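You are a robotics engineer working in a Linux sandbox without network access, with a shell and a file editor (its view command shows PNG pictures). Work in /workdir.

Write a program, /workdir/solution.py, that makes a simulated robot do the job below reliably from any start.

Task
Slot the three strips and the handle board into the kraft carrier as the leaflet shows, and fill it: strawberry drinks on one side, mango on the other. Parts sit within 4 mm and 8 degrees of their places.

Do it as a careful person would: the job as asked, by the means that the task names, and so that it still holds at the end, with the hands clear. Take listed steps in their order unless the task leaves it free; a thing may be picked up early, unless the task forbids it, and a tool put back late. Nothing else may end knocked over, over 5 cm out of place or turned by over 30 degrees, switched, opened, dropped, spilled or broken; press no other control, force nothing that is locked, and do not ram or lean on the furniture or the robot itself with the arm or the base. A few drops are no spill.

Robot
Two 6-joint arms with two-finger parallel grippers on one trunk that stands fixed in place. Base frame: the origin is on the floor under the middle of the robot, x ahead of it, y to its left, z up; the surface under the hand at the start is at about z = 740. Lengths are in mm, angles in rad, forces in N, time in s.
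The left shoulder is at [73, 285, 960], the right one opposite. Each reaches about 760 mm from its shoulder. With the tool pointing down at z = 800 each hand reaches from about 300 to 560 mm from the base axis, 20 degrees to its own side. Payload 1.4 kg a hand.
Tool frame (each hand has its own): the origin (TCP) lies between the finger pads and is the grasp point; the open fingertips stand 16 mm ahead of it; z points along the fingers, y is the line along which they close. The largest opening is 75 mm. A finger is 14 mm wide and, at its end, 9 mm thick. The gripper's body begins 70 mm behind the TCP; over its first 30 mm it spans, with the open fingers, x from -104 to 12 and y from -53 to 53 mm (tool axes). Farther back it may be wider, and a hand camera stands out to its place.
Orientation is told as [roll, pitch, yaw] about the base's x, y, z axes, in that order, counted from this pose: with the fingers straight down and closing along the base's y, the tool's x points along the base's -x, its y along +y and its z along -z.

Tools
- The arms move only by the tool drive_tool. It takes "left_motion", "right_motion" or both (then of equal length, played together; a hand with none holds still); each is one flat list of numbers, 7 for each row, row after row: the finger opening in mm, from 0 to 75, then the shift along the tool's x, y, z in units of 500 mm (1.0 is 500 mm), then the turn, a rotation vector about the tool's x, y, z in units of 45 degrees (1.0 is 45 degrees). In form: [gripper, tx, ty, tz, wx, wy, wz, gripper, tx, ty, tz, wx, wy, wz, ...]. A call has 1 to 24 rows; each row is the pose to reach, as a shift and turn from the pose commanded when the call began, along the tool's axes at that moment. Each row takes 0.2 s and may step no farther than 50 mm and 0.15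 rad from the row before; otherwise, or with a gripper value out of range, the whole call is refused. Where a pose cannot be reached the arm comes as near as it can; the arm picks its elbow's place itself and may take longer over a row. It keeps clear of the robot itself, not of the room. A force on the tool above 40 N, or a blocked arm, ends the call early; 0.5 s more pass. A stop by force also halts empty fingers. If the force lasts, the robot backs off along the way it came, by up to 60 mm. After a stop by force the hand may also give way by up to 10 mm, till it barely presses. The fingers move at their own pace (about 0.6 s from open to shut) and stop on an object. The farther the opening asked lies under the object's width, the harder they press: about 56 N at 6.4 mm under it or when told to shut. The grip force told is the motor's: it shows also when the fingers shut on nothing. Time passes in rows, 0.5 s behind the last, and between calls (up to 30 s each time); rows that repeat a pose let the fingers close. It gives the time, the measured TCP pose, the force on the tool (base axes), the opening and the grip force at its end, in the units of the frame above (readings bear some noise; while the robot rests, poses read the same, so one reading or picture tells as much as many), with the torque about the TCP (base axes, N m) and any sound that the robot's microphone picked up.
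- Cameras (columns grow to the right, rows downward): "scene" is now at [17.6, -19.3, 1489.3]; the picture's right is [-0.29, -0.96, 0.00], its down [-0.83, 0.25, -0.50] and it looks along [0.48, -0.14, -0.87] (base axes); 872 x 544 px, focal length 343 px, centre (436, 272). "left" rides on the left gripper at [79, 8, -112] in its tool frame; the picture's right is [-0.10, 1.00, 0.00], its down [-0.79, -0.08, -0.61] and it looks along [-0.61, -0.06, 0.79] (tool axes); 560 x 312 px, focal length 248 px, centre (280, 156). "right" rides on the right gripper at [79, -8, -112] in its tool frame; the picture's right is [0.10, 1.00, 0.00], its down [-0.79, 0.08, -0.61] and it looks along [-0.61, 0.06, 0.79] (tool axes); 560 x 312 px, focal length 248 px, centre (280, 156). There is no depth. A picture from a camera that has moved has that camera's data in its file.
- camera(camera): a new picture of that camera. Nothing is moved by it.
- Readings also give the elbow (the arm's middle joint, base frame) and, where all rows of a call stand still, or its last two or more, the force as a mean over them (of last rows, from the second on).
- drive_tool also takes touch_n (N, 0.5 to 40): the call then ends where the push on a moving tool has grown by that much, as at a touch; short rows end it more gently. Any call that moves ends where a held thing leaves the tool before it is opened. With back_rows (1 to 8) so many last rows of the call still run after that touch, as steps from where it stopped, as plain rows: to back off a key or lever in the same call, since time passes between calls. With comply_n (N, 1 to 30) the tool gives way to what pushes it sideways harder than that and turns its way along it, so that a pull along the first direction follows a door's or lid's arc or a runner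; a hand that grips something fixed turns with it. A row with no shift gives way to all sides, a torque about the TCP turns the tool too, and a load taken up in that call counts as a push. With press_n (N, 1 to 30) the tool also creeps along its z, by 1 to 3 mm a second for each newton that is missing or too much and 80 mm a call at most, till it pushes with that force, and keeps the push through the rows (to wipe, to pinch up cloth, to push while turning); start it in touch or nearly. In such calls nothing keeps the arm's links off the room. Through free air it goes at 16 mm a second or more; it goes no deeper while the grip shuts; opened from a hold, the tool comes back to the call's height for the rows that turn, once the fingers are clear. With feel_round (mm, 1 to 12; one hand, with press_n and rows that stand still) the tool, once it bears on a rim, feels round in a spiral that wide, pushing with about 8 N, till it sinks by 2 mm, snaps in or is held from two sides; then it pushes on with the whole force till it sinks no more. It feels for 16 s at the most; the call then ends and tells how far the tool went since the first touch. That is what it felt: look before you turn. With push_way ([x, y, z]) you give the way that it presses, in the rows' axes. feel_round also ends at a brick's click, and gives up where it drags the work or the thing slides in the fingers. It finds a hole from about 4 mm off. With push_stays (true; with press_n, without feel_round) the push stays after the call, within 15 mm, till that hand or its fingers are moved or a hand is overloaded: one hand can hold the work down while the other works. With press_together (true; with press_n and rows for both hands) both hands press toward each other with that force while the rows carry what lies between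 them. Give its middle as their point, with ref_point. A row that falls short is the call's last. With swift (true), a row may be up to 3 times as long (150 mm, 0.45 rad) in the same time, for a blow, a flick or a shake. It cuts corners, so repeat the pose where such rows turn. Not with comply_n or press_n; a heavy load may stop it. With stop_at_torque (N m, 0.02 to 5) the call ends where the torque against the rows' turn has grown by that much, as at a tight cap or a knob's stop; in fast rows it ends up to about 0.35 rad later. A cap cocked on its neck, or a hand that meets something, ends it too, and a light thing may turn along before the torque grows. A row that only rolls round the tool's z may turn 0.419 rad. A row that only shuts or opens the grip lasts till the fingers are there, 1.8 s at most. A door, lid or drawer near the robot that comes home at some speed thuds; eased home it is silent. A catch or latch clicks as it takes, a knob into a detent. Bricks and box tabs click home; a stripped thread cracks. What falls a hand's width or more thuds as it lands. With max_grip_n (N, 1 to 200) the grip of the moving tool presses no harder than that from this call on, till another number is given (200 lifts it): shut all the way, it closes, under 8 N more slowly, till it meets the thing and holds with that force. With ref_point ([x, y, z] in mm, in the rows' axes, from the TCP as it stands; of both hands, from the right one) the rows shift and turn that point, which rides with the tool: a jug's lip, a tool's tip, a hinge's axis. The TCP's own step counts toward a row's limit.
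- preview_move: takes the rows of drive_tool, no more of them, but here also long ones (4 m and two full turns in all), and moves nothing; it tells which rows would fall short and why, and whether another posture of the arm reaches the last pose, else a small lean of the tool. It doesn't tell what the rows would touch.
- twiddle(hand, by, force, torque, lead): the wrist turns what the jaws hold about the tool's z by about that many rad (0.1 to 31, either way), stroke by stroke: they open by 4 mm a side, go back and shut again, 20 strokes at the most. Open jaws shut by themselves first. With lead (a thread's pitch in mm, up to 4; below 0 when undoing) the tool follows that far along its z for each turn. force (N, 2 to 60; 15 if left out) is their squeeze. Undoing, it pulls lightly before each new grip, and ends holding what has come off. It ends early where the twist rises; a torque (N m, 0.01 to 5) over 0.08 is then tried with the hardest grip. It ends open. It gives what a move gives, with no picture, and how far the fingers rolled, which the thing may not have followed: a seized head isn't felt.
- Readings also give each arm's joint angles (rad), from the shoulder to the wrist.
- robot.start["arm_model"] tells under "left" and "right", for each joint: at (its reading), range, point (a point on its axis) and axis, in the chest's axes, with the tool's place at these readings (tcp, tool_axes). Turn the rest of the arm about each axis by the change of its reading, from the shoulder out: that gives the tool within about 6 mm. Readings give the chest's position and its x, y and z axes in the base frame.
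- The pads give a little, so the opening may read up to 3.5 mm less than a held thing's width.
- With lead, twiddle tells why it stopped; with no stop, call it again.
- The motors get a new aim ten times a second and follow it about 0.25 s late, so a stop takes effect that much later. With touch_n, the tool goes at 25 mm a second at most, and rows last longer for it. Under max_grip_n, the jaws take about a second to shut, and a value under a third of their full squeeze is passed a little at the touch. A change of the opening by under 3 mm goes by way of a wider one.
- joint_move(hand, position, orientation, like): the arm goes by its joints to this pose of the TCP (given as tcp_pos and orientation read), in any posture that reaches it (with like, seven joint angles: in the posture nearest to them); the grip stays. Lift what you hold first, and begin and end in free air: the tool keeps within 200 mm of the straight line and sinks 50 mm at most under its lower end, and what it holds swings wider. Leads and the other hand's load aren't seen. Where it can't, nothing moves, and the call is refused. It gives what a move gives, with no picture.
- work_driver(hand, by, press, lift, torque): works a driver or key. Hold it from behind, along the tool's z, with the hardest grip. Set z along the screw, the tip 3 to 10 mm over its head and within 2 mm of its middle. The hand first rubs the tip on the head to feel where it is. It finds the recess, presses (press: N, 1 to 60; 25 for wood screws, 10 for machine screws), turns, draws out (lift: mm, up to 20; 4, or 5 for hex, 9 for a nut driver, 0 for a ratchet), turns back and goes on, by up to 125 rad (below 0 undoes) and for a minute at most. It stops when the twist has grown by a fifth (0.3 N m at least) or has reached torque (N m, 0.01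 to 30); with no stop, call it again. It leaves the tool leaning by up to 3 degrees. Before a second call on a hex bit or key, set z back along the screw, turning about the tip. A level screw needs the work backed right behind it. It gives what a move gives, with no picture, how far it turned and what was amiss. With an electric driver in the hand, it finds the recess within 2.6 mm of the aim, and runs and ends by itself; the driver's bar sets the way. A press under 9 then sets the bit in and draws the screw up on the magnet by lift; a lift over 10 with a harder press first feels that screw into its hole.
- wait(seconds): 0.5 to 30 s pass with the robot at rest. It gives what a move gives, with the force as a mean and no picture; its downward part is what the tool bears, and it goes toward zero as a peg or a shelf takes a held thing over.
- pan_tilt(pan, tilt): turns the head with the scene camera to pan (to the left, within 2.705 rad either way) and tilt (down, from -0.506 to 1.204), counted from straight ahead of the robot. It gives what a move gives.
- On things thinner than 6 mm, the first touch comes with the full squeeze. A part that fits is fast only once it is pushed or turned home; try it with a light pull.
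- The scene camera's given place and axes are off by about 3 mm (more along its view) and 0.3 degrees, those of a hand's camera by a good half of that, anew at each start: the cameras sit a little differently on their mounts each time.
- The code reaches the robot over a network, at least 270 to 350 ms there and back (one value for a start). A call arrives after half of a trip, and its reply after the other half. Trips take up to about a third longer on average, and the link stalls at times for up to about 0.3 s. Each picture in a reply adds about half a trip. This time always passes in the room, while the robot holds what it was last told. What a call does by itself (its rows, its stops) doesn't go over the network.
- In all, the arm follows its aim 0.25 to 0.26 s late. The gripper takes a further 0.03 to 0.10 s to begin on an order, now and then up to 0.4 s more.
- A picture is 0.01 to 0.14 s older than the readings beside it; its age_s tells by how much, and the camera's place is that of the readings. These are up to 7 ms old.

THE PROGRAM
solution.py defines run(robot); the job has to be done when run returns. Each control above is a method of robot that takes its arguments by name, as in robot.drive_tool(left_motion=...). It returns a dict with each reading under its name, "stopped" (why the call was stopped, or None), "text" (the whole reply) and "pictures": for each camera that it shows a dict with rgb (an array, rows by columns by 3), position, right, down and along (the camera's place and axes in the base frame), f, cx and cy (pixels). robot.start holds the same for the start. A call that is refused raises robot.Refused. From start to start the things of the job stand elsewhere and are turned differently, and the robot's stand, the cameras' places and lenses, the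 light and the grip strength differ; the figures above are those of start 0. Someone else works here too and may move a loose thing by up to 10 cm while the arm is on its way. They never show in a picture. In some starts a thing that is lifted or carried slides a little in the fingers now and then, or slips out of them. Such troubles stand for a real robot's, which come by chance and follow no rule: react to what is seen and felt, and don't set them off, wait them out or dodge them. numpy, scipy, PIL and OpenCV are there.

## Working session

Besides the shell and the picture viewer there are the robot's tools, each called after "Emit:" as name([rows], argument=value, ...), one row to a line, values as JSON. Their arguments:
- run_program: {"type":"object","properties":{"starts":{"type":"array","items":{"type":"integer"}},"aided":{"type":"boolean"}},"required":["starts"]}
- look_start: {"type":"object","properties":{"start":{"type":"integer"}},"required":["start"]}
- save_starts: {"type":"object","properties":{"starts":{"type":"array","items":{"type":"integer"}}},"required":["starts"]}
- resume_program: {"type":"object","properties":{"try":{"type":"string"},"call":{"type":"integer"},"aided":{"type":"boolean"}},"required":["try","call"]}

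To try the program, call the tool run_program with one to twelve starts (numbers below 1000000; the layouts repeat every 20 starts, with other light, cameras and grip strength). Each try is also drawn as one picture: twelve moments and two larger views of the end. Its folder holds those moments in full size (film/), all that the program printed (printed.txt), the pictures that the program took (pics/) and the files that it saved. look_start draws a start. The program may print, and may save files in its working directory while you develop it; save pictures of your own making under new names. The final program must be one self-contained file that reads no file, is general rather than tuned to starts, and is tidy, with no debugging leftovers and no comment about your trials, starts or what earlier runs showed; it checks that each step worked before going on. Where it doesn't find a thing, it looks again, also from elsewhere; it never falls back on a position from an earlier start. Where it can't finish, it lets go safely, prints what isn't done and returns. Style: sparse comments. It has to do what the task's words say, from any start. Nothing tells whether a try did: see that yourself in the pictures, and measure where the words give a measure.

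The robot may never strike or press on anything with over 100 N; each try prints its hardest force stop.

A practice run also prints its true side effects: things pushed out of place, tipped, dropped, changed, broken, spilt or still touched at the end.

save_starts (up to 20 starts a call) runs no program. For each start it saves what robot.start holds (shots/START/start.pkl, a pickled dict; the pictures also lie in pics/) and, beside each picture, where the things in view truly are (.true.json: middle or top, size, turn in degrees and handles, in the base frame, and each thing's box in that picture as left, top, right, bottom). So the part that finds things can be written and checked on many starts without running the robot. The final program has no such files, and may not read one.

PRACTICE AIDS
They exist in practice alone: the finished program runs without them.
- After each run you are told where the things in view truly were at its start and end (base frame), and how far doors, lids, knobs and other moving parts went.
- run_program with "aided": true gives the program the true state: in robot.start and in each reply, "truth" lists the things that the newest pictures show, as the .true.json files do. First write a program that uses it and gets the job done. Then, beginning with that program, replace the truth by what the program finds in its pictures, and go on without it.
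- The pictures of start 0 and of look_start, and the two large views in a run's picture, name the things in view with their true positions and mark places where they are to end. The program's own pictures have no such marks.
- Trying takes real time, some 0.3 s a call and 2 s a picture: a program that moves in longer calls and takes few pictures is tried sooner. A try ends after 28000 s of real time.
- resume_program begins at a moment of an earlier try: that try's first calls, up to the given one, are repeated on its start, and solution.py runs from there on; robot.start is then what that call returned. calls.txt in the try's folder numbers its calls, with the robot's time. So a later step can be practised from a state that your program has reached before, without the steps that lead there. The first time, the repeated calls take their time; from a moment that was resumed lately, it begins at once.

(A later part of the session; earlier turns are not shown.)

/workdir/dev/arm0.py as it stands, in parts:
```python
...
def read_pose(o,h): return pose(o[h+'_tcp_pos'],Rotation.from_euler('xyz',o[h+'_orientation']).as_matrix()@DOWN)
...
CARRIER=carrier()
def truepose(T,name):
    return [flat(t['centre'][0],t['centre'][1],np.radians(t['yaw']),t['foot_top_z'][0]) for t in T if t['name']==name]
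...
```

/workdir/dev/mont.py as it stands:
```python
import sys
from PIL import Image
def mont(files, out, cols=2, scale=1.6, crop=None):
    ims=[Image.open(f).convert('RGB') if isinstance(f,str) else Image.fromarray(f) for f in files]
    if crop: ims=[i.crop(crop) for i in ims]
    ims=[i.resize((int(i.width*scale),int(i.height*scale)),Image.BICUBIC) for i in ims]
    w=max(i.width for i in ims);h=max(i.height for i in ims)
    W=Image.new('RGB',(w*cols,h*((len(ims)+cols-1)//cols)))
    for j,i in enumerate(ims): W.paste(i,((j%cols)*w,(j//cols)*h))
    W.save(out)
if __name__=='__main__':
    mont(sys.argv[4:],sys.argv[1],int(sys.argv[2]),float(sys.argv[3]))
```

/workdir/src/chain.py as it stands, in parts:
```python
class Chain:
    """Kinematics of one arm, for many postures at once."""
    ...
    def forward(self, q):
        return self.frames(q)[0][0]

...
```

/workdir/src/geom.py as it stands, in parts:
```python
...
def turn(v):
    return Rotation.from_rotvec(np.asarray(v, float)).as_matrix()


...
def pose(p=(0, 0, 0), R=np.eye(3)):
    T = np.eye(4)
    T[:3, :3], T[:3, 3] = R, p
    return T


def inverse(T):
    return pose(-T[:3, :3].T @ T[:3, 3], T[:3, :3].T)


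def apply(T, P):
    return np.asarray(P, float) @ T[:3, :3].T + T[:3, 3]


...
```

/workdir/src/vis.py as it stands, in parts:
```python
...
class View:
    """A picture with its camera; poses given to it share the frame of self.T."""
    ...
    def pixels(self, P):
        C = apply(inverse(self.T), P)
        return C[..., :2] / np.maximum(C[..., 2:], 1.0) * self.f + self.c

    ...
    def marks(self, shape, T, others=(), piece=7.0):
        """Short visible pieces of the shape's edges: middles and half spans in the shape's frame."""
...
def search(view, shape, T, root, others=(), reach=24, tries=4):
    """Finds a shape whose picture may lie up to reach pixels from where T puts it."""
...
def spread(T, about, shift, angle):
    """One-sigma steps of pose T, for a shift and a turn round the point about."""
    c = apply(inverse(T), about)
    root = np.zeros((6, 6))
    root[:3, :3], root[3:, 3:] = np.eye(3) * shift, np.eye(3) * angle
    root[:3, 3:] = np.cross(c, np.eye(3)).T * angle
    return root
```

Emit:
run_program(starts=[1], aided=true)

```text
start 1: the program ran to its end; ended at 78 s after 57 calls; force stops 0; side effects: drinks strip1 is still touched; picture: runs/005_start1/film.png
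truly, at the start (base frame, mm): kraft drinks carrier middle [290.0, 20.0, 765.0], turned -91.0 degrees; cross strip middle [270.0, 185.0, 771.0], turned -90.0 degrees; cross strip middle [315.0, 185.0, 771.0], turned -90.0 degrees; cross strip middle [360.0, 185.0, 771.0], turned -90.0 degrees; handle board middle [437.0, 130.0, 798.0], turned -90.0 degrees; strawberry drink middle [392.0, -19.0, 782.0], turned 147.0 degrees; strawberry drink middle [410.0, -266.0, 782.0], turned 19.0 degrees; strawberry drink middle [249.0, -268.0, 782.0], turned -4.0 degrees; strawberry drink middle [426.0, -92.0, 782.0], turned -103.0 degrees; mango drink middle [257.0, -146.0, 782.0], turned -68.0 degrees; mango drink middle [332.0, -158.0, 782.0], turned -66.0 degrees; mango drink middle [335.0, -273.0, 782.0], turned -16.0 degrees; mango drink middle [406.0, -153.0, 782.0], turned 4.0 degrees; narrow hub middle [415.0, -400.0, 793.0], turned -90.0 degrees; double-sided tape roll middle [295.0, -375.0, 752.0], turned -90.0 degrees; leaflet middle [578.0, -7.0, 873.0], turned -90.0 degrees
truly, at the end (base frame, mm): kraft drinks carrier middle [290.0, 20.0, 765.0], turned -91.0 degrees; cross strip middle [292.0, 63.0, 830.0], turned -1.0 degrees; cross strip middle [315.0, 185.0, 771.0], turned -90.0 degrees; cross strip middle [360.0, 185.0, 771.0], turned -90.0 degrees; handle board middle [437.0, 130.0, 798.0], turned -90.0 degrees; strawberry drink middle [392.0, -19.0, 782.0], turned 147.0 degrees; strawberry drink middle [410.0, -266.0, 782.0], turned 19.0 degrees; strawberry drink middle [249.0, -268.0, 782.0], turned -4.0 degrees; strawberry drink middle [426.0, -92.0, 782.0], turned -103.0 degrees; mango drink middle [257.0, -146.0, 782.0], turned -68.0 degrees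; mango drink middle [332.0, -158.0, 782.0], turned -66.0 degrees; mango drink middle [335.0, -273.0, 782.0], turned -16.0 degrees; mango drink middle [406.0, -153.0, 782.0], turned 4.0 degrees; leaflet middle [578.0, -7.0, 873.0], turned -90.0 degrees; double-sided tape roll middle [295.0, -375.0, 752.0], turned -90.0 degrees; narrow hub middle [415.0, -400.0, 793.0], turned -90.0 degrees
left go [300.  60. 900.] its 0 err [ 0.1 -1.2 -0.7] [-0.1  0.   0.1] bias [ 1.  1. -2.  1.  0.  0.] band [ 4. 11.  6.  4.  8.  7.]
calib 0.75 232 [  3. -22.  25.  -2. -20.  52.]
left go [290.  40. 850.] its 0 err [-1.7  0.4 -1.2] [ 0.1  0.  -0.1] bias [-0.  1. -3.  2. -0. -0.] band [ 4. 12.  5.  4.  8.  6.]
calib 0.78 241 [-10. -19.  29.  -8. -26.  43.]
left go [290. 100. 900.] its 0 err [ 0.9 -0.8  0.7] [-0.  -0.2 -0.1] bias [-1. -0. -1.  1. -1. -0.] band [ 4. 12.  6.  5.  8.  6.]
calib 0.76 132 [-20. -31.  39.  -9. -20.  24.]
left go [300. 170. 900.] its 0 err [-0.4  0.7 -1.6] [-0.4 -0.1 -0.1] bias [-1. -1. -1.  0. -0.  0.] band [ 4. 12.  7.  5.  9.  6.]
right go [ 290. -150.  930.] its 0 err [ 0.4 -1.  -0.2] [ 0.3 -0.1 -0.1] bias [-0. -1.  1. -1.  1. -1.] band [ 5. 12.  8.  5.  7.  7.]
calib 0.74 41 [ -8.  28. -19.  27.  19. -61.]
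right go [ 290. -120.  900.] its 0 err [ 0.  -0.2  0.9] [ 0.1 -0.1 -0.1] bias [-0. -1.  2. -3.  1. -1.] band [ 5. 12.  8.  7.  7.  8.]
calib 0.83 68 [ -6.  25.  -8.  15.  22. -58.]
left go [310. 130. 860.] its 3 err [-0.2  0.5  0.1] [-0.2 -0.1  0.2] bias [-0. -2. -1. -0.  1.  1.] band [ 3. 11.  6.  5.  7.  6.]
calib 0.74 223 [ -5. -23.  21.   1. -18.  45.]
jaws 0.2 41.0
jaws 30.1 0.1
left go [270. 185. 880.] its 1 err [-0.4 -0.5 -0.7] [-0.1 -0.1 -0.2] bias [-0. -2. -1. -0.  1.  1.] band [ 3. 10.  7.  5.  7.  6.]
calib 0.71 29 [-17. -26.  29.   2. -20.  27.]
jaws 19.9 0.1
left go [270. 185. 825.] its 3 err [-0.8  0.4  0.1] [-0.  -0.1  0.3] bias [ 1.  0. -1. -0.  0.  1.] band [4. 9. 6. 5. 6. 6.]
left go [270. 185. 793.] its 1 err [-0.3  0.2  0.1] [-0.1 -0.2 -0.1] bias [ 1. -0. -1. -1.  0.  2.] band [4. 9. 7. 6. 6. 6.]
jaws 1.5 58.0
left go [270. 185. 880.] its 0 err [-0.5 -0.6 -0.3] [-0.2 -0.1  0.2] bias [ 1. -2.  0. -2.  0.  2.] band [ 4. 10.  6.  5.  6.  6.]
left go [290.  63. 880.] its 1 err [-0.1  0.2  0.1] [-0.1  0.1 -0.1] bias [ 0. -1. -0. -1.  1.  2.] band [ 4. 10.  6.  5.  6.  6.]
calib 0.73 194 [ -6. -16.  24.  -0. -27.  46.]
left go [290.  63. 852.] its 4 err [-0.7 -0.  -0.6] [ 0.2 -0.1 -0. ] bias [ 0. -0.  0. -3.  1.  2.] band [ 4. 11.  6.  6.  6.  6.]
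right go [270. -80. 870.] its 0 err [-0.2  1.3 -0.7] [ 0.1 -0.1 -0. ] bias [ 1. -3.  3. -3.  2. -0.] band [ 6. 11.  9.  7.  7.  7.]
right go [ 220. -120.  880.] its 0 err [ 0.2  0.4 -0.1] [0.  0.4 0. ] bias [ 1. -1.  1. -1.  1.  0.] band [ 6. 10.  8.  8.  7.  7.]
```

```bash
cd /workdir; ls runs/005_start1/pics/*.png | tr '\n' ' '; python3 - <<'EOF'
import sys; sys.path.insert(0,'dev')
from mont import mont
import pickle
L=pickle.load(open('runs/005_start1/log.pkl','rb'))
P=[e for e in L if e[0]=='pic']
for i,e in enumerate(P): print(i,e[1],e[3])
mont([P[i][2]['pictures'][P[i][1]]['rgb'] for i in (7,9,8,12,13,14,15,16,17,18,21,23,24,25,26)],'tmp/a.png',3,1.18)
EOF
```

```text
runs/005_start1/pics/000_left.png runs/005_start1/pics/000_right.png runs/005_start1/pics/000_scene.png runs/005_start1/pics/002_left.png runs/005_start1/pics/005_left.png runs/005_start1/pics/008_left.png runs/005_start1/pics/010_left.png runs/005_start1/pics/013_right.png runs/005_start1/pics/015_right.png runs/005_start1/pics/021_left.png runs/005_start1/pics/022_right.png runs/005_start1/pics/025_left.png runs/005_start1/pics/026_right.png runs/005_start1/pics/028_left.png runs/005_start1/pics/032_left.png runs/005_start1/pics/039_left.png runs/005_start1/pics/040_right.png runs/005_start1/pics/043_left.png runs/005_start1/pics/044_right.png runs/005_start1/pics/046_left.png runs/005_start1/pics/048_left.png runs/005_start1/pics/050_right.png runs/005_start1/pics/051_scene.png runs/005_start1/pics/053_left.png runs/005_start1/pics/055_right.png runs/005_start1/pics/056_scene.png runs/005_start1/pics/063_left.png runs/005_start1/pics/064_right.png runs/005_start1/pics/066_right.png runs/005_start1/pics/069_right.png 0 left calib
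1 left calib
2 left calib
3 left 
4 right calib
5 right calib
6 left calib
7 right side open
8 left shut
9 right side shut
10 left 30
11 left calib
12 left 
13 right 
14 left 
15 right 
16 left 
17 left 
18 right 
19 scene 
20 left calib
21 right strip
22 scene 
23 left 
24 right strip
25 right strip
26 right strip
```

View /workdir/tmp/a.png

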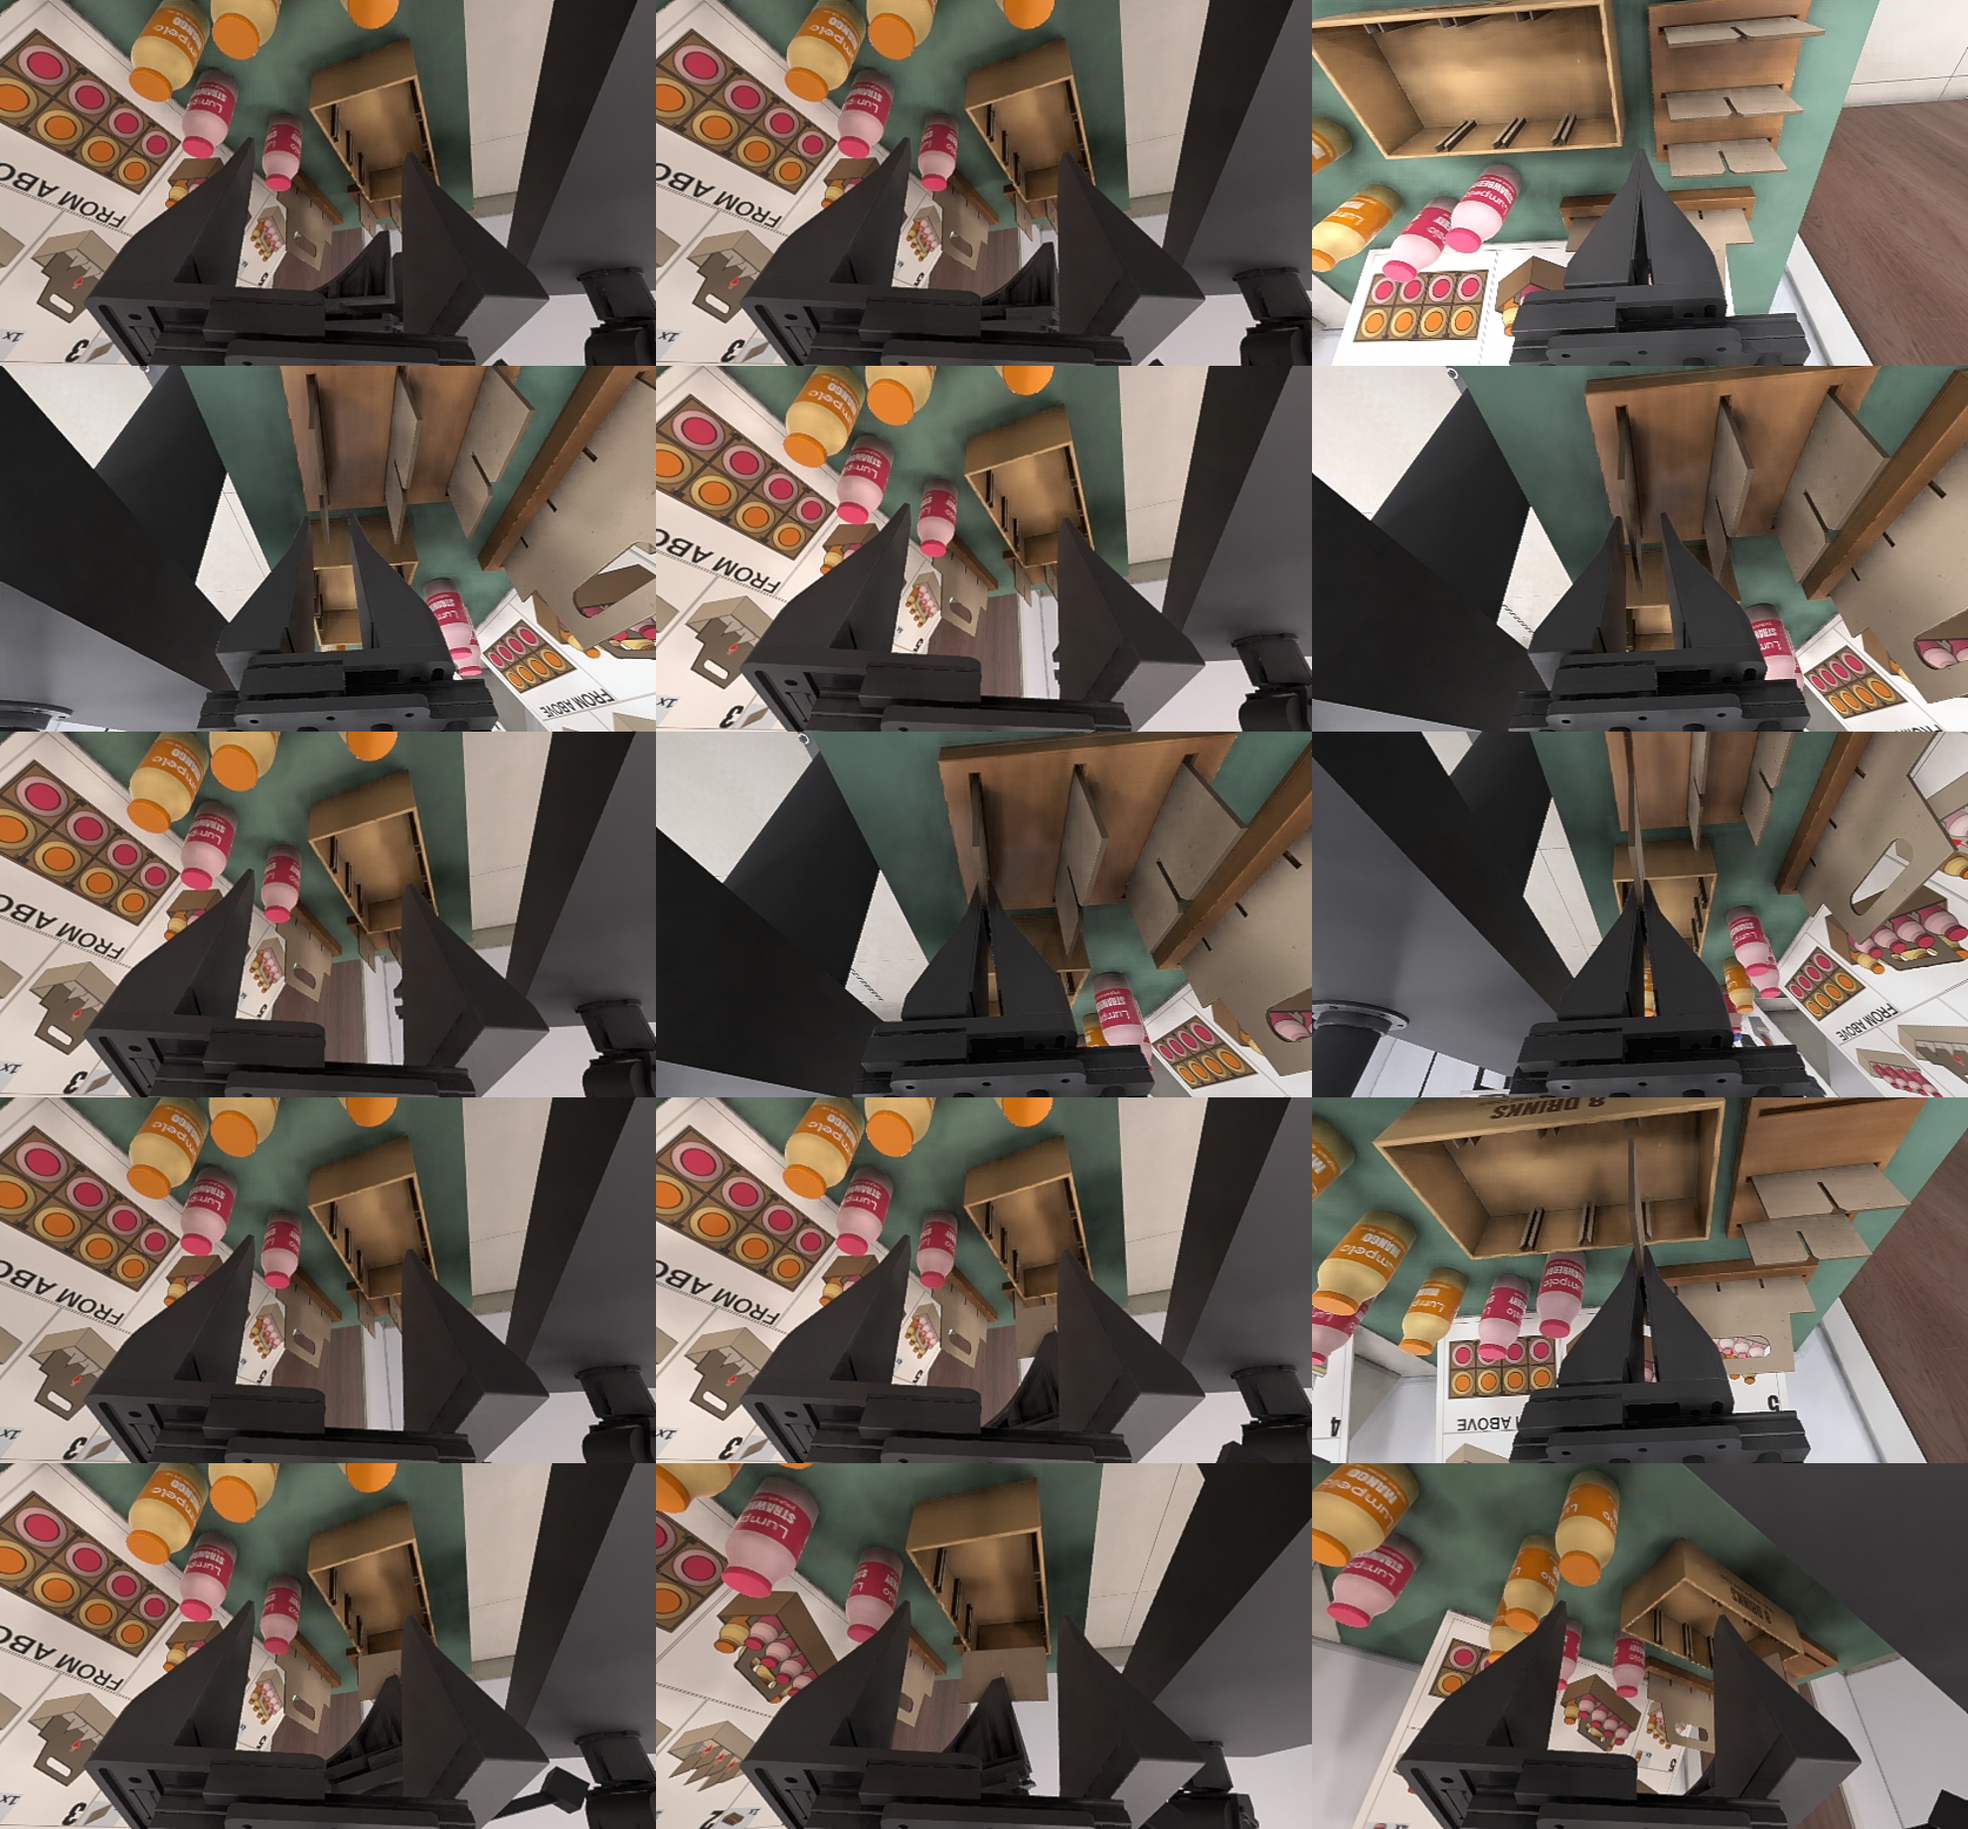

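```bash
cd /workdir; cat > dev/tools.py <<'EOF'
import sys,time,pickle; sys.path.insert(0,'/workdir/dev')
from mont import mont
def rectify(view,T,xr,yr,sc=6,grid=10,gain=1.0,lines=False):
    xs=np.arange(xr[0],xr[1],1/sc);ys=np.arange(yr[1],yr[0],-1/sc)
    P=np.stack([*np.meshgrid(xs,ys),np.zeros((len(ys),len(xs)))],-1)
    U=view.pixels(apply(T,P)).astype(np.float32)
    im=cv2.remap(view.rgb,U[...,0],U[...,1],cv2.INTER_CUBIC)
    im=np.clip(255*(im/255.)**(1/gain),0,255).astype(np.uint8)
    for x in np.arange(np.ceil(xr[0]/grid)*grid,xr[1],grid):
        cv2.putText(im,'%d'%x,(int((x-xr[0])*sc)-10,12),0,.4,(0,255,255))
        for y in np.arange(np.ceil(yr[0]/grid)*grid,yr[1],grid):
            cv2.drawMarker(im,(int(round((x-xr[0])*sc)),int(round((yr[1]-y)*sc))),(0,0,255),cv2.MARKER_CROSS,7)
            cv2.putText(im,'%d'%y,(2,int((yr[1]-y)*sc)+4),0,.4,(0,255,255))
    return im
def overlay(view,items,sc=3,gain=1.0):
    im=cv2.resize(view.rgb,None,fx=sc,fy=sc,interpolation=cv2.INTER_CUBIC)
    im=np.clip(255*(im/255.)**(1/gain),0,255).astype(np.uint8)
    for k,(shape,T) in enumerate(items):
        mid,half,_=view.marks(shape,T,[b for j,b in enumerate(items) if j!=k])
        for a,b in zip(view.pixels(apply(T,mid-half*.6)),view.pixels(apply(T,mid+half*.6))):
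            cv2.line(im,tuple(np.int32(((a+.5)*sc-.5)*16)),tuple(np.int32(((b+.5)*sc-.5)*16)),[(0,0,255),(255,0,255),(0,255,255),(0,255,0)][k%4],1,cv2.LINE_AA,4)
    return im
def darkmask(v):
    g=cv2.blur(v.rgb,(3,3)).astype(int); d=((g.max(2)<95)&(g.max(2)-g.min(2)<16)&(np.arange(312)[:,None]>100)).astype(np.uint8)
    d=cv2.morphologyEx(d,cv2.MORPH_OPEN,np.ones((3,3)))
    v.free=1-cv2.dilate(d,np.ones((5,5)))
np.set_printoptions(suppress=True,precision=2,linewidth=170)
XZ=pose((0,0,0),turn(X*np.pi/2))
EOF
cat > dev/t2.py <<'EOF'
for f in ('src/geom','src/chain','src/vis','dev/arm0','dev/tools'): exec(open(f'{f}.py').read())
L=pickle.load(open('runs/005_start1/log.pkl','rb')); S=L[0][2]
ch={h:Chain(S,h) for h in('left','right')}; P=[e for e in L if e[0]=='pic']
C=truepose(S['truth'],'kraft drinks carrier')[0]
def tv(i):
    e=P[i];h=e[1];v=View(e[2]['pictures'][h]);darkmask(v);H=ch[h].forward(e[5]+e[6]);M=inverse(read_pose(e[4],h))@v.T;v.T=H@M
    f=search(v,CARRIER,C,spread(C,H[:3,3],3,.02),reach=12); v.T=C@inverse(f.T)@v.T; print(i,f.share,f.count)
    return v,v.T@inverse(M)
if __name__=='__main__':
    v,_=tv(25);_,H=tv(23)
    F=H@pose((0,0,0),turn(X*np.pi/2))
    a=rectify(v,F,(-110,110),(-130,70),4.4,gain=2)
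    v,_=tv(24)
    b=rectify(v,F,(-110,110),(-130,70),4.4,gain=2)
    v,_=tv(25);c=rectify(v,pose((291,63,830))@XZ,(-55,55),(-45,45),8.8,gain=1.6)
    v,_=tv(14);d=rectify(v,pose((315-1.5,185,771),turn(Z*np.pi/2))@XZ,(-55,55),(-45,45),8.8,gain=1.3)
    mont([a,b,c,d],'tmp/a.png',2,1)
EOF
python3 dev/t2.py
```

```text
25 0.6391703175002502 152
23 0.7007003144217184 269
24 0.7001746328054091 109
25 0.6391703175002502 152
14 0.5989798294021665 26
```

View /workdir/tmp/a.png

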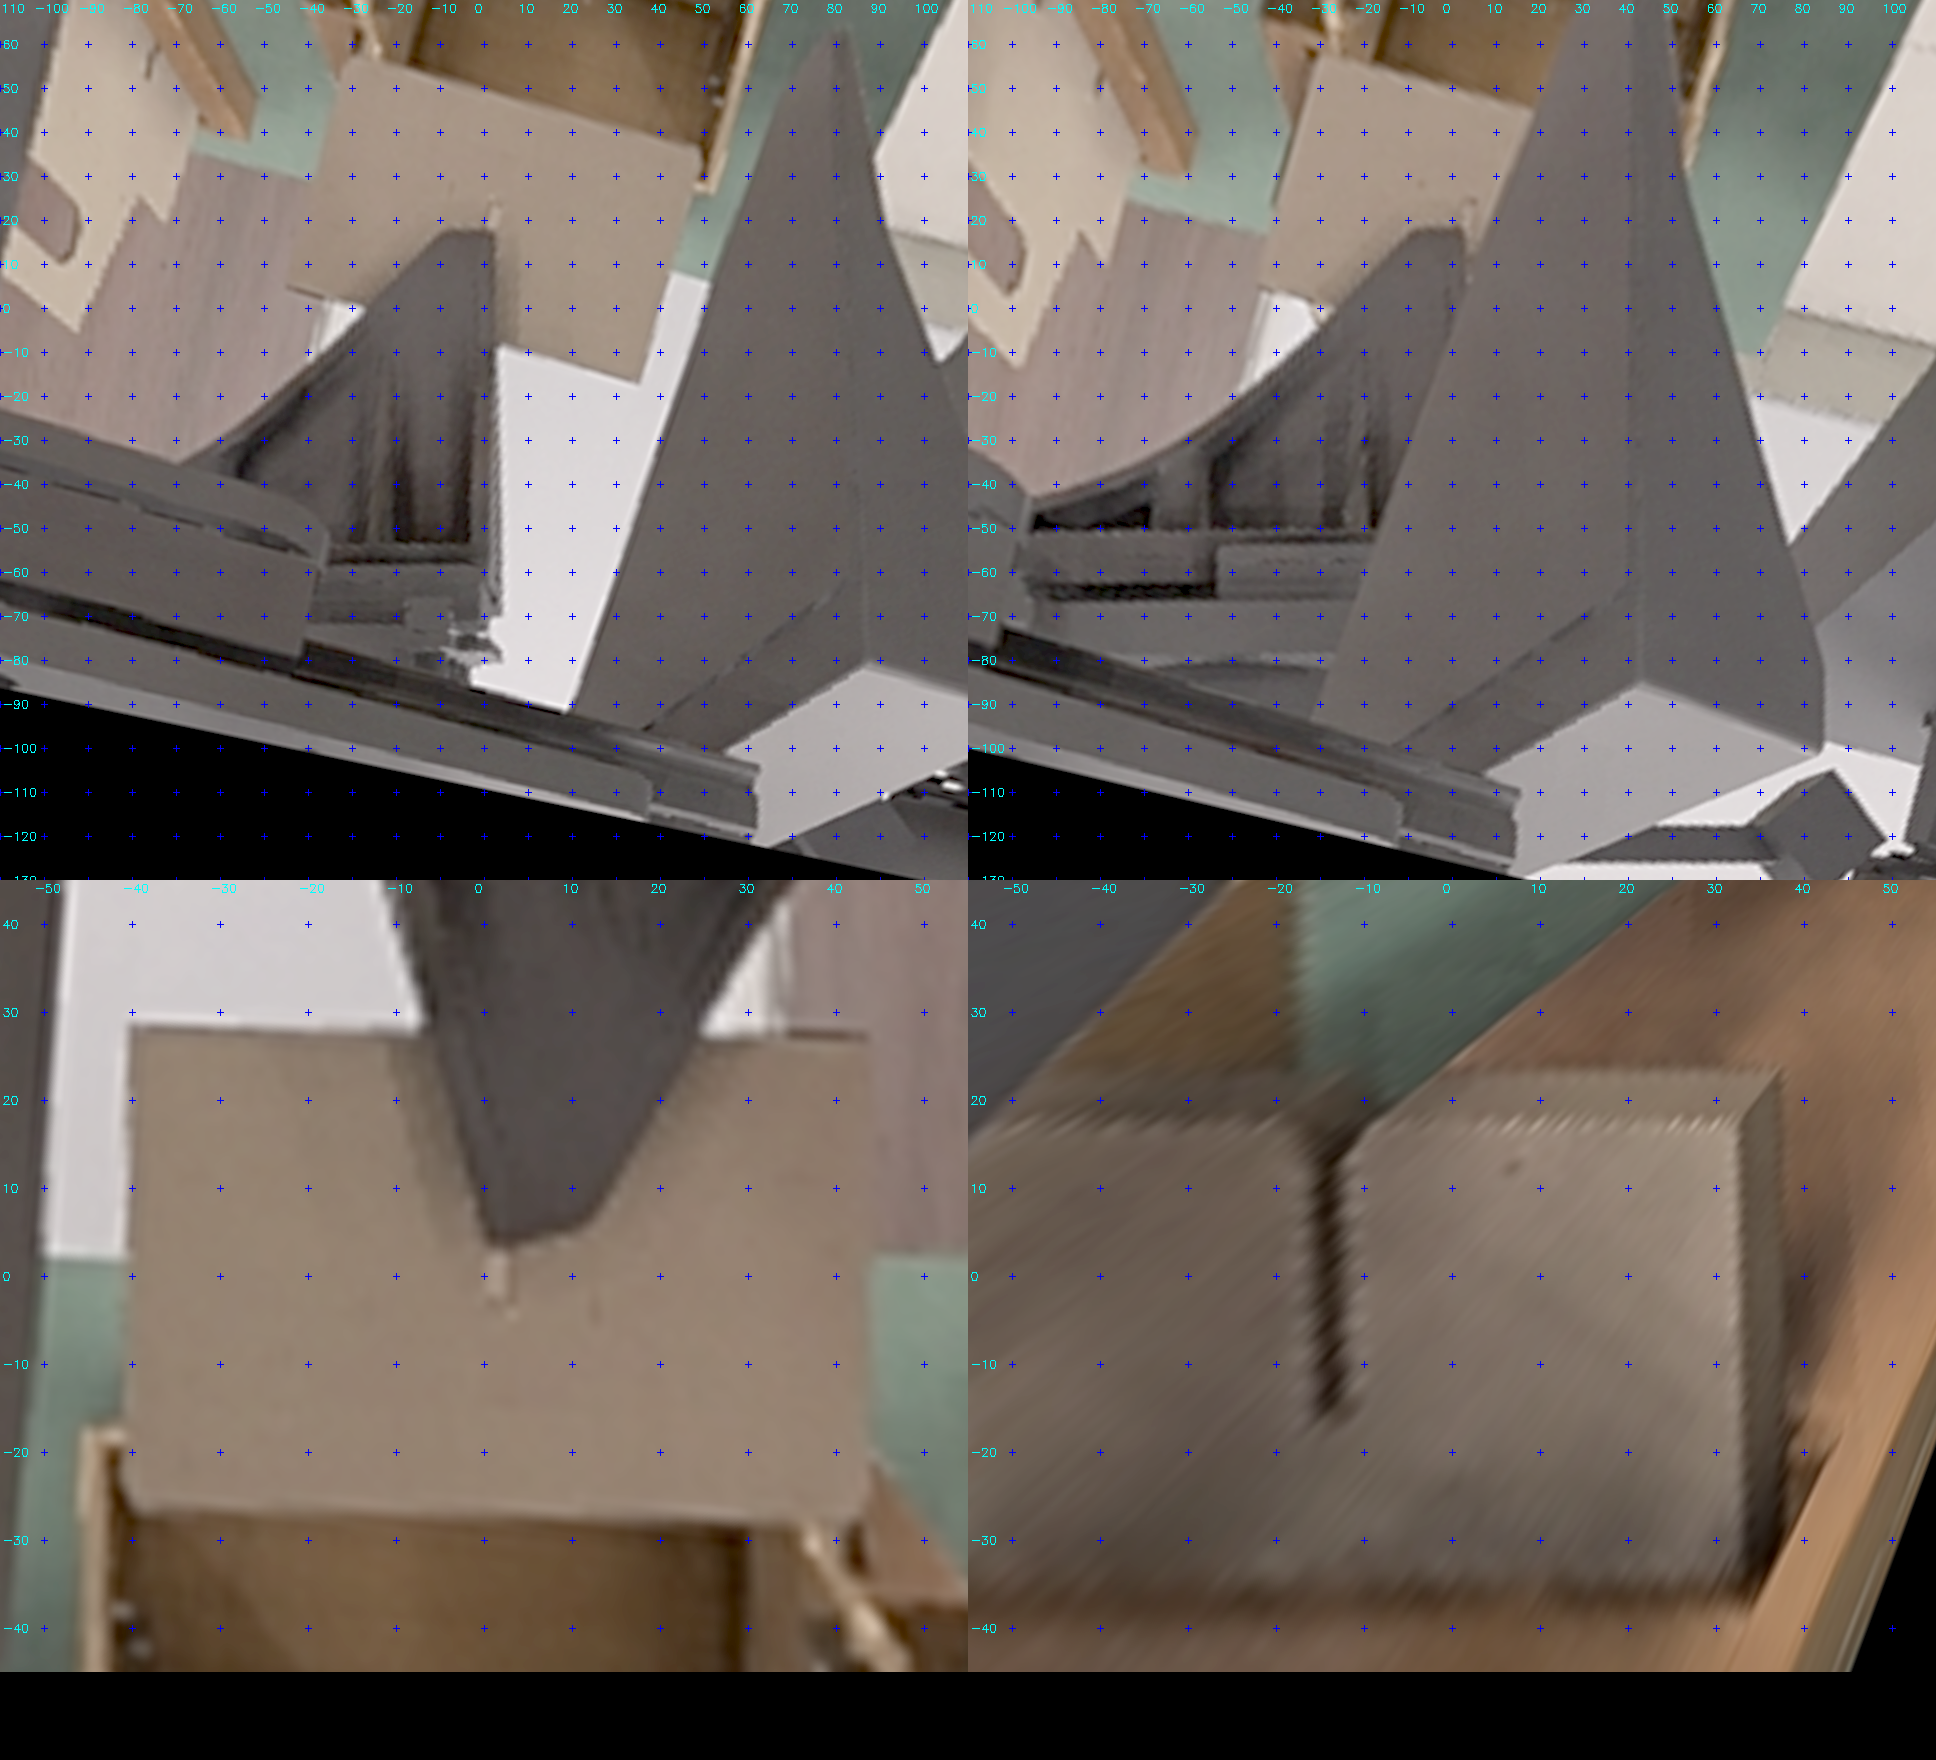

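```bash
cd /workdir; cat > dev/t3.py <<'EOF'
exec(open('dev/t2.py').read().split("if __name__")[0])
YZ=lambda x,y,z: pose((x,y,z),turn(-Z*np.pi/2))@XZ
v,_=tv(1); v2,_=tv(6); v3,_=tv(2); v4,_=tv(23)
ims=[rectify(v,C@pose((0,43,0))@XZ,(-95,95),(-10,60),10,5,1.2),
rectify(v,C@pose((0,37,0))@XZ,(-95,95),(-10,60),10,5,1.2),
rectify(v3,C@pose((0,0,47)),(-95,95),(-50,50),10,5,1.2)]
im=np.vstack(ims); cv2.imwrite('tmp/a.png',im[...,::-1][:,:,:])
ims=[rectify(v2,YZ(360-1.5,185,740),(-60,60),(-5,70),8,5,1.2),rectify(v2,pose((315,185,754)),(-80,80),(-60,60),6,10,1.2),
rectify(v3,YZ(437-1.5,130,740),(-100,100),(-5,125),4.8,10,1.2),rectify(v,YZ(437-1.5,130,740),(-100,100),(-5,125),4.8,10,1.2)]
mont(ims,'tmp/b.png',2,1)
EOF
python3 dev/t3.py
```

```text
1 0.7790061601972742 266
6 0.7505252787630508 241
2 0.7693223627706656 166
23 0.7007003144217184 269
```

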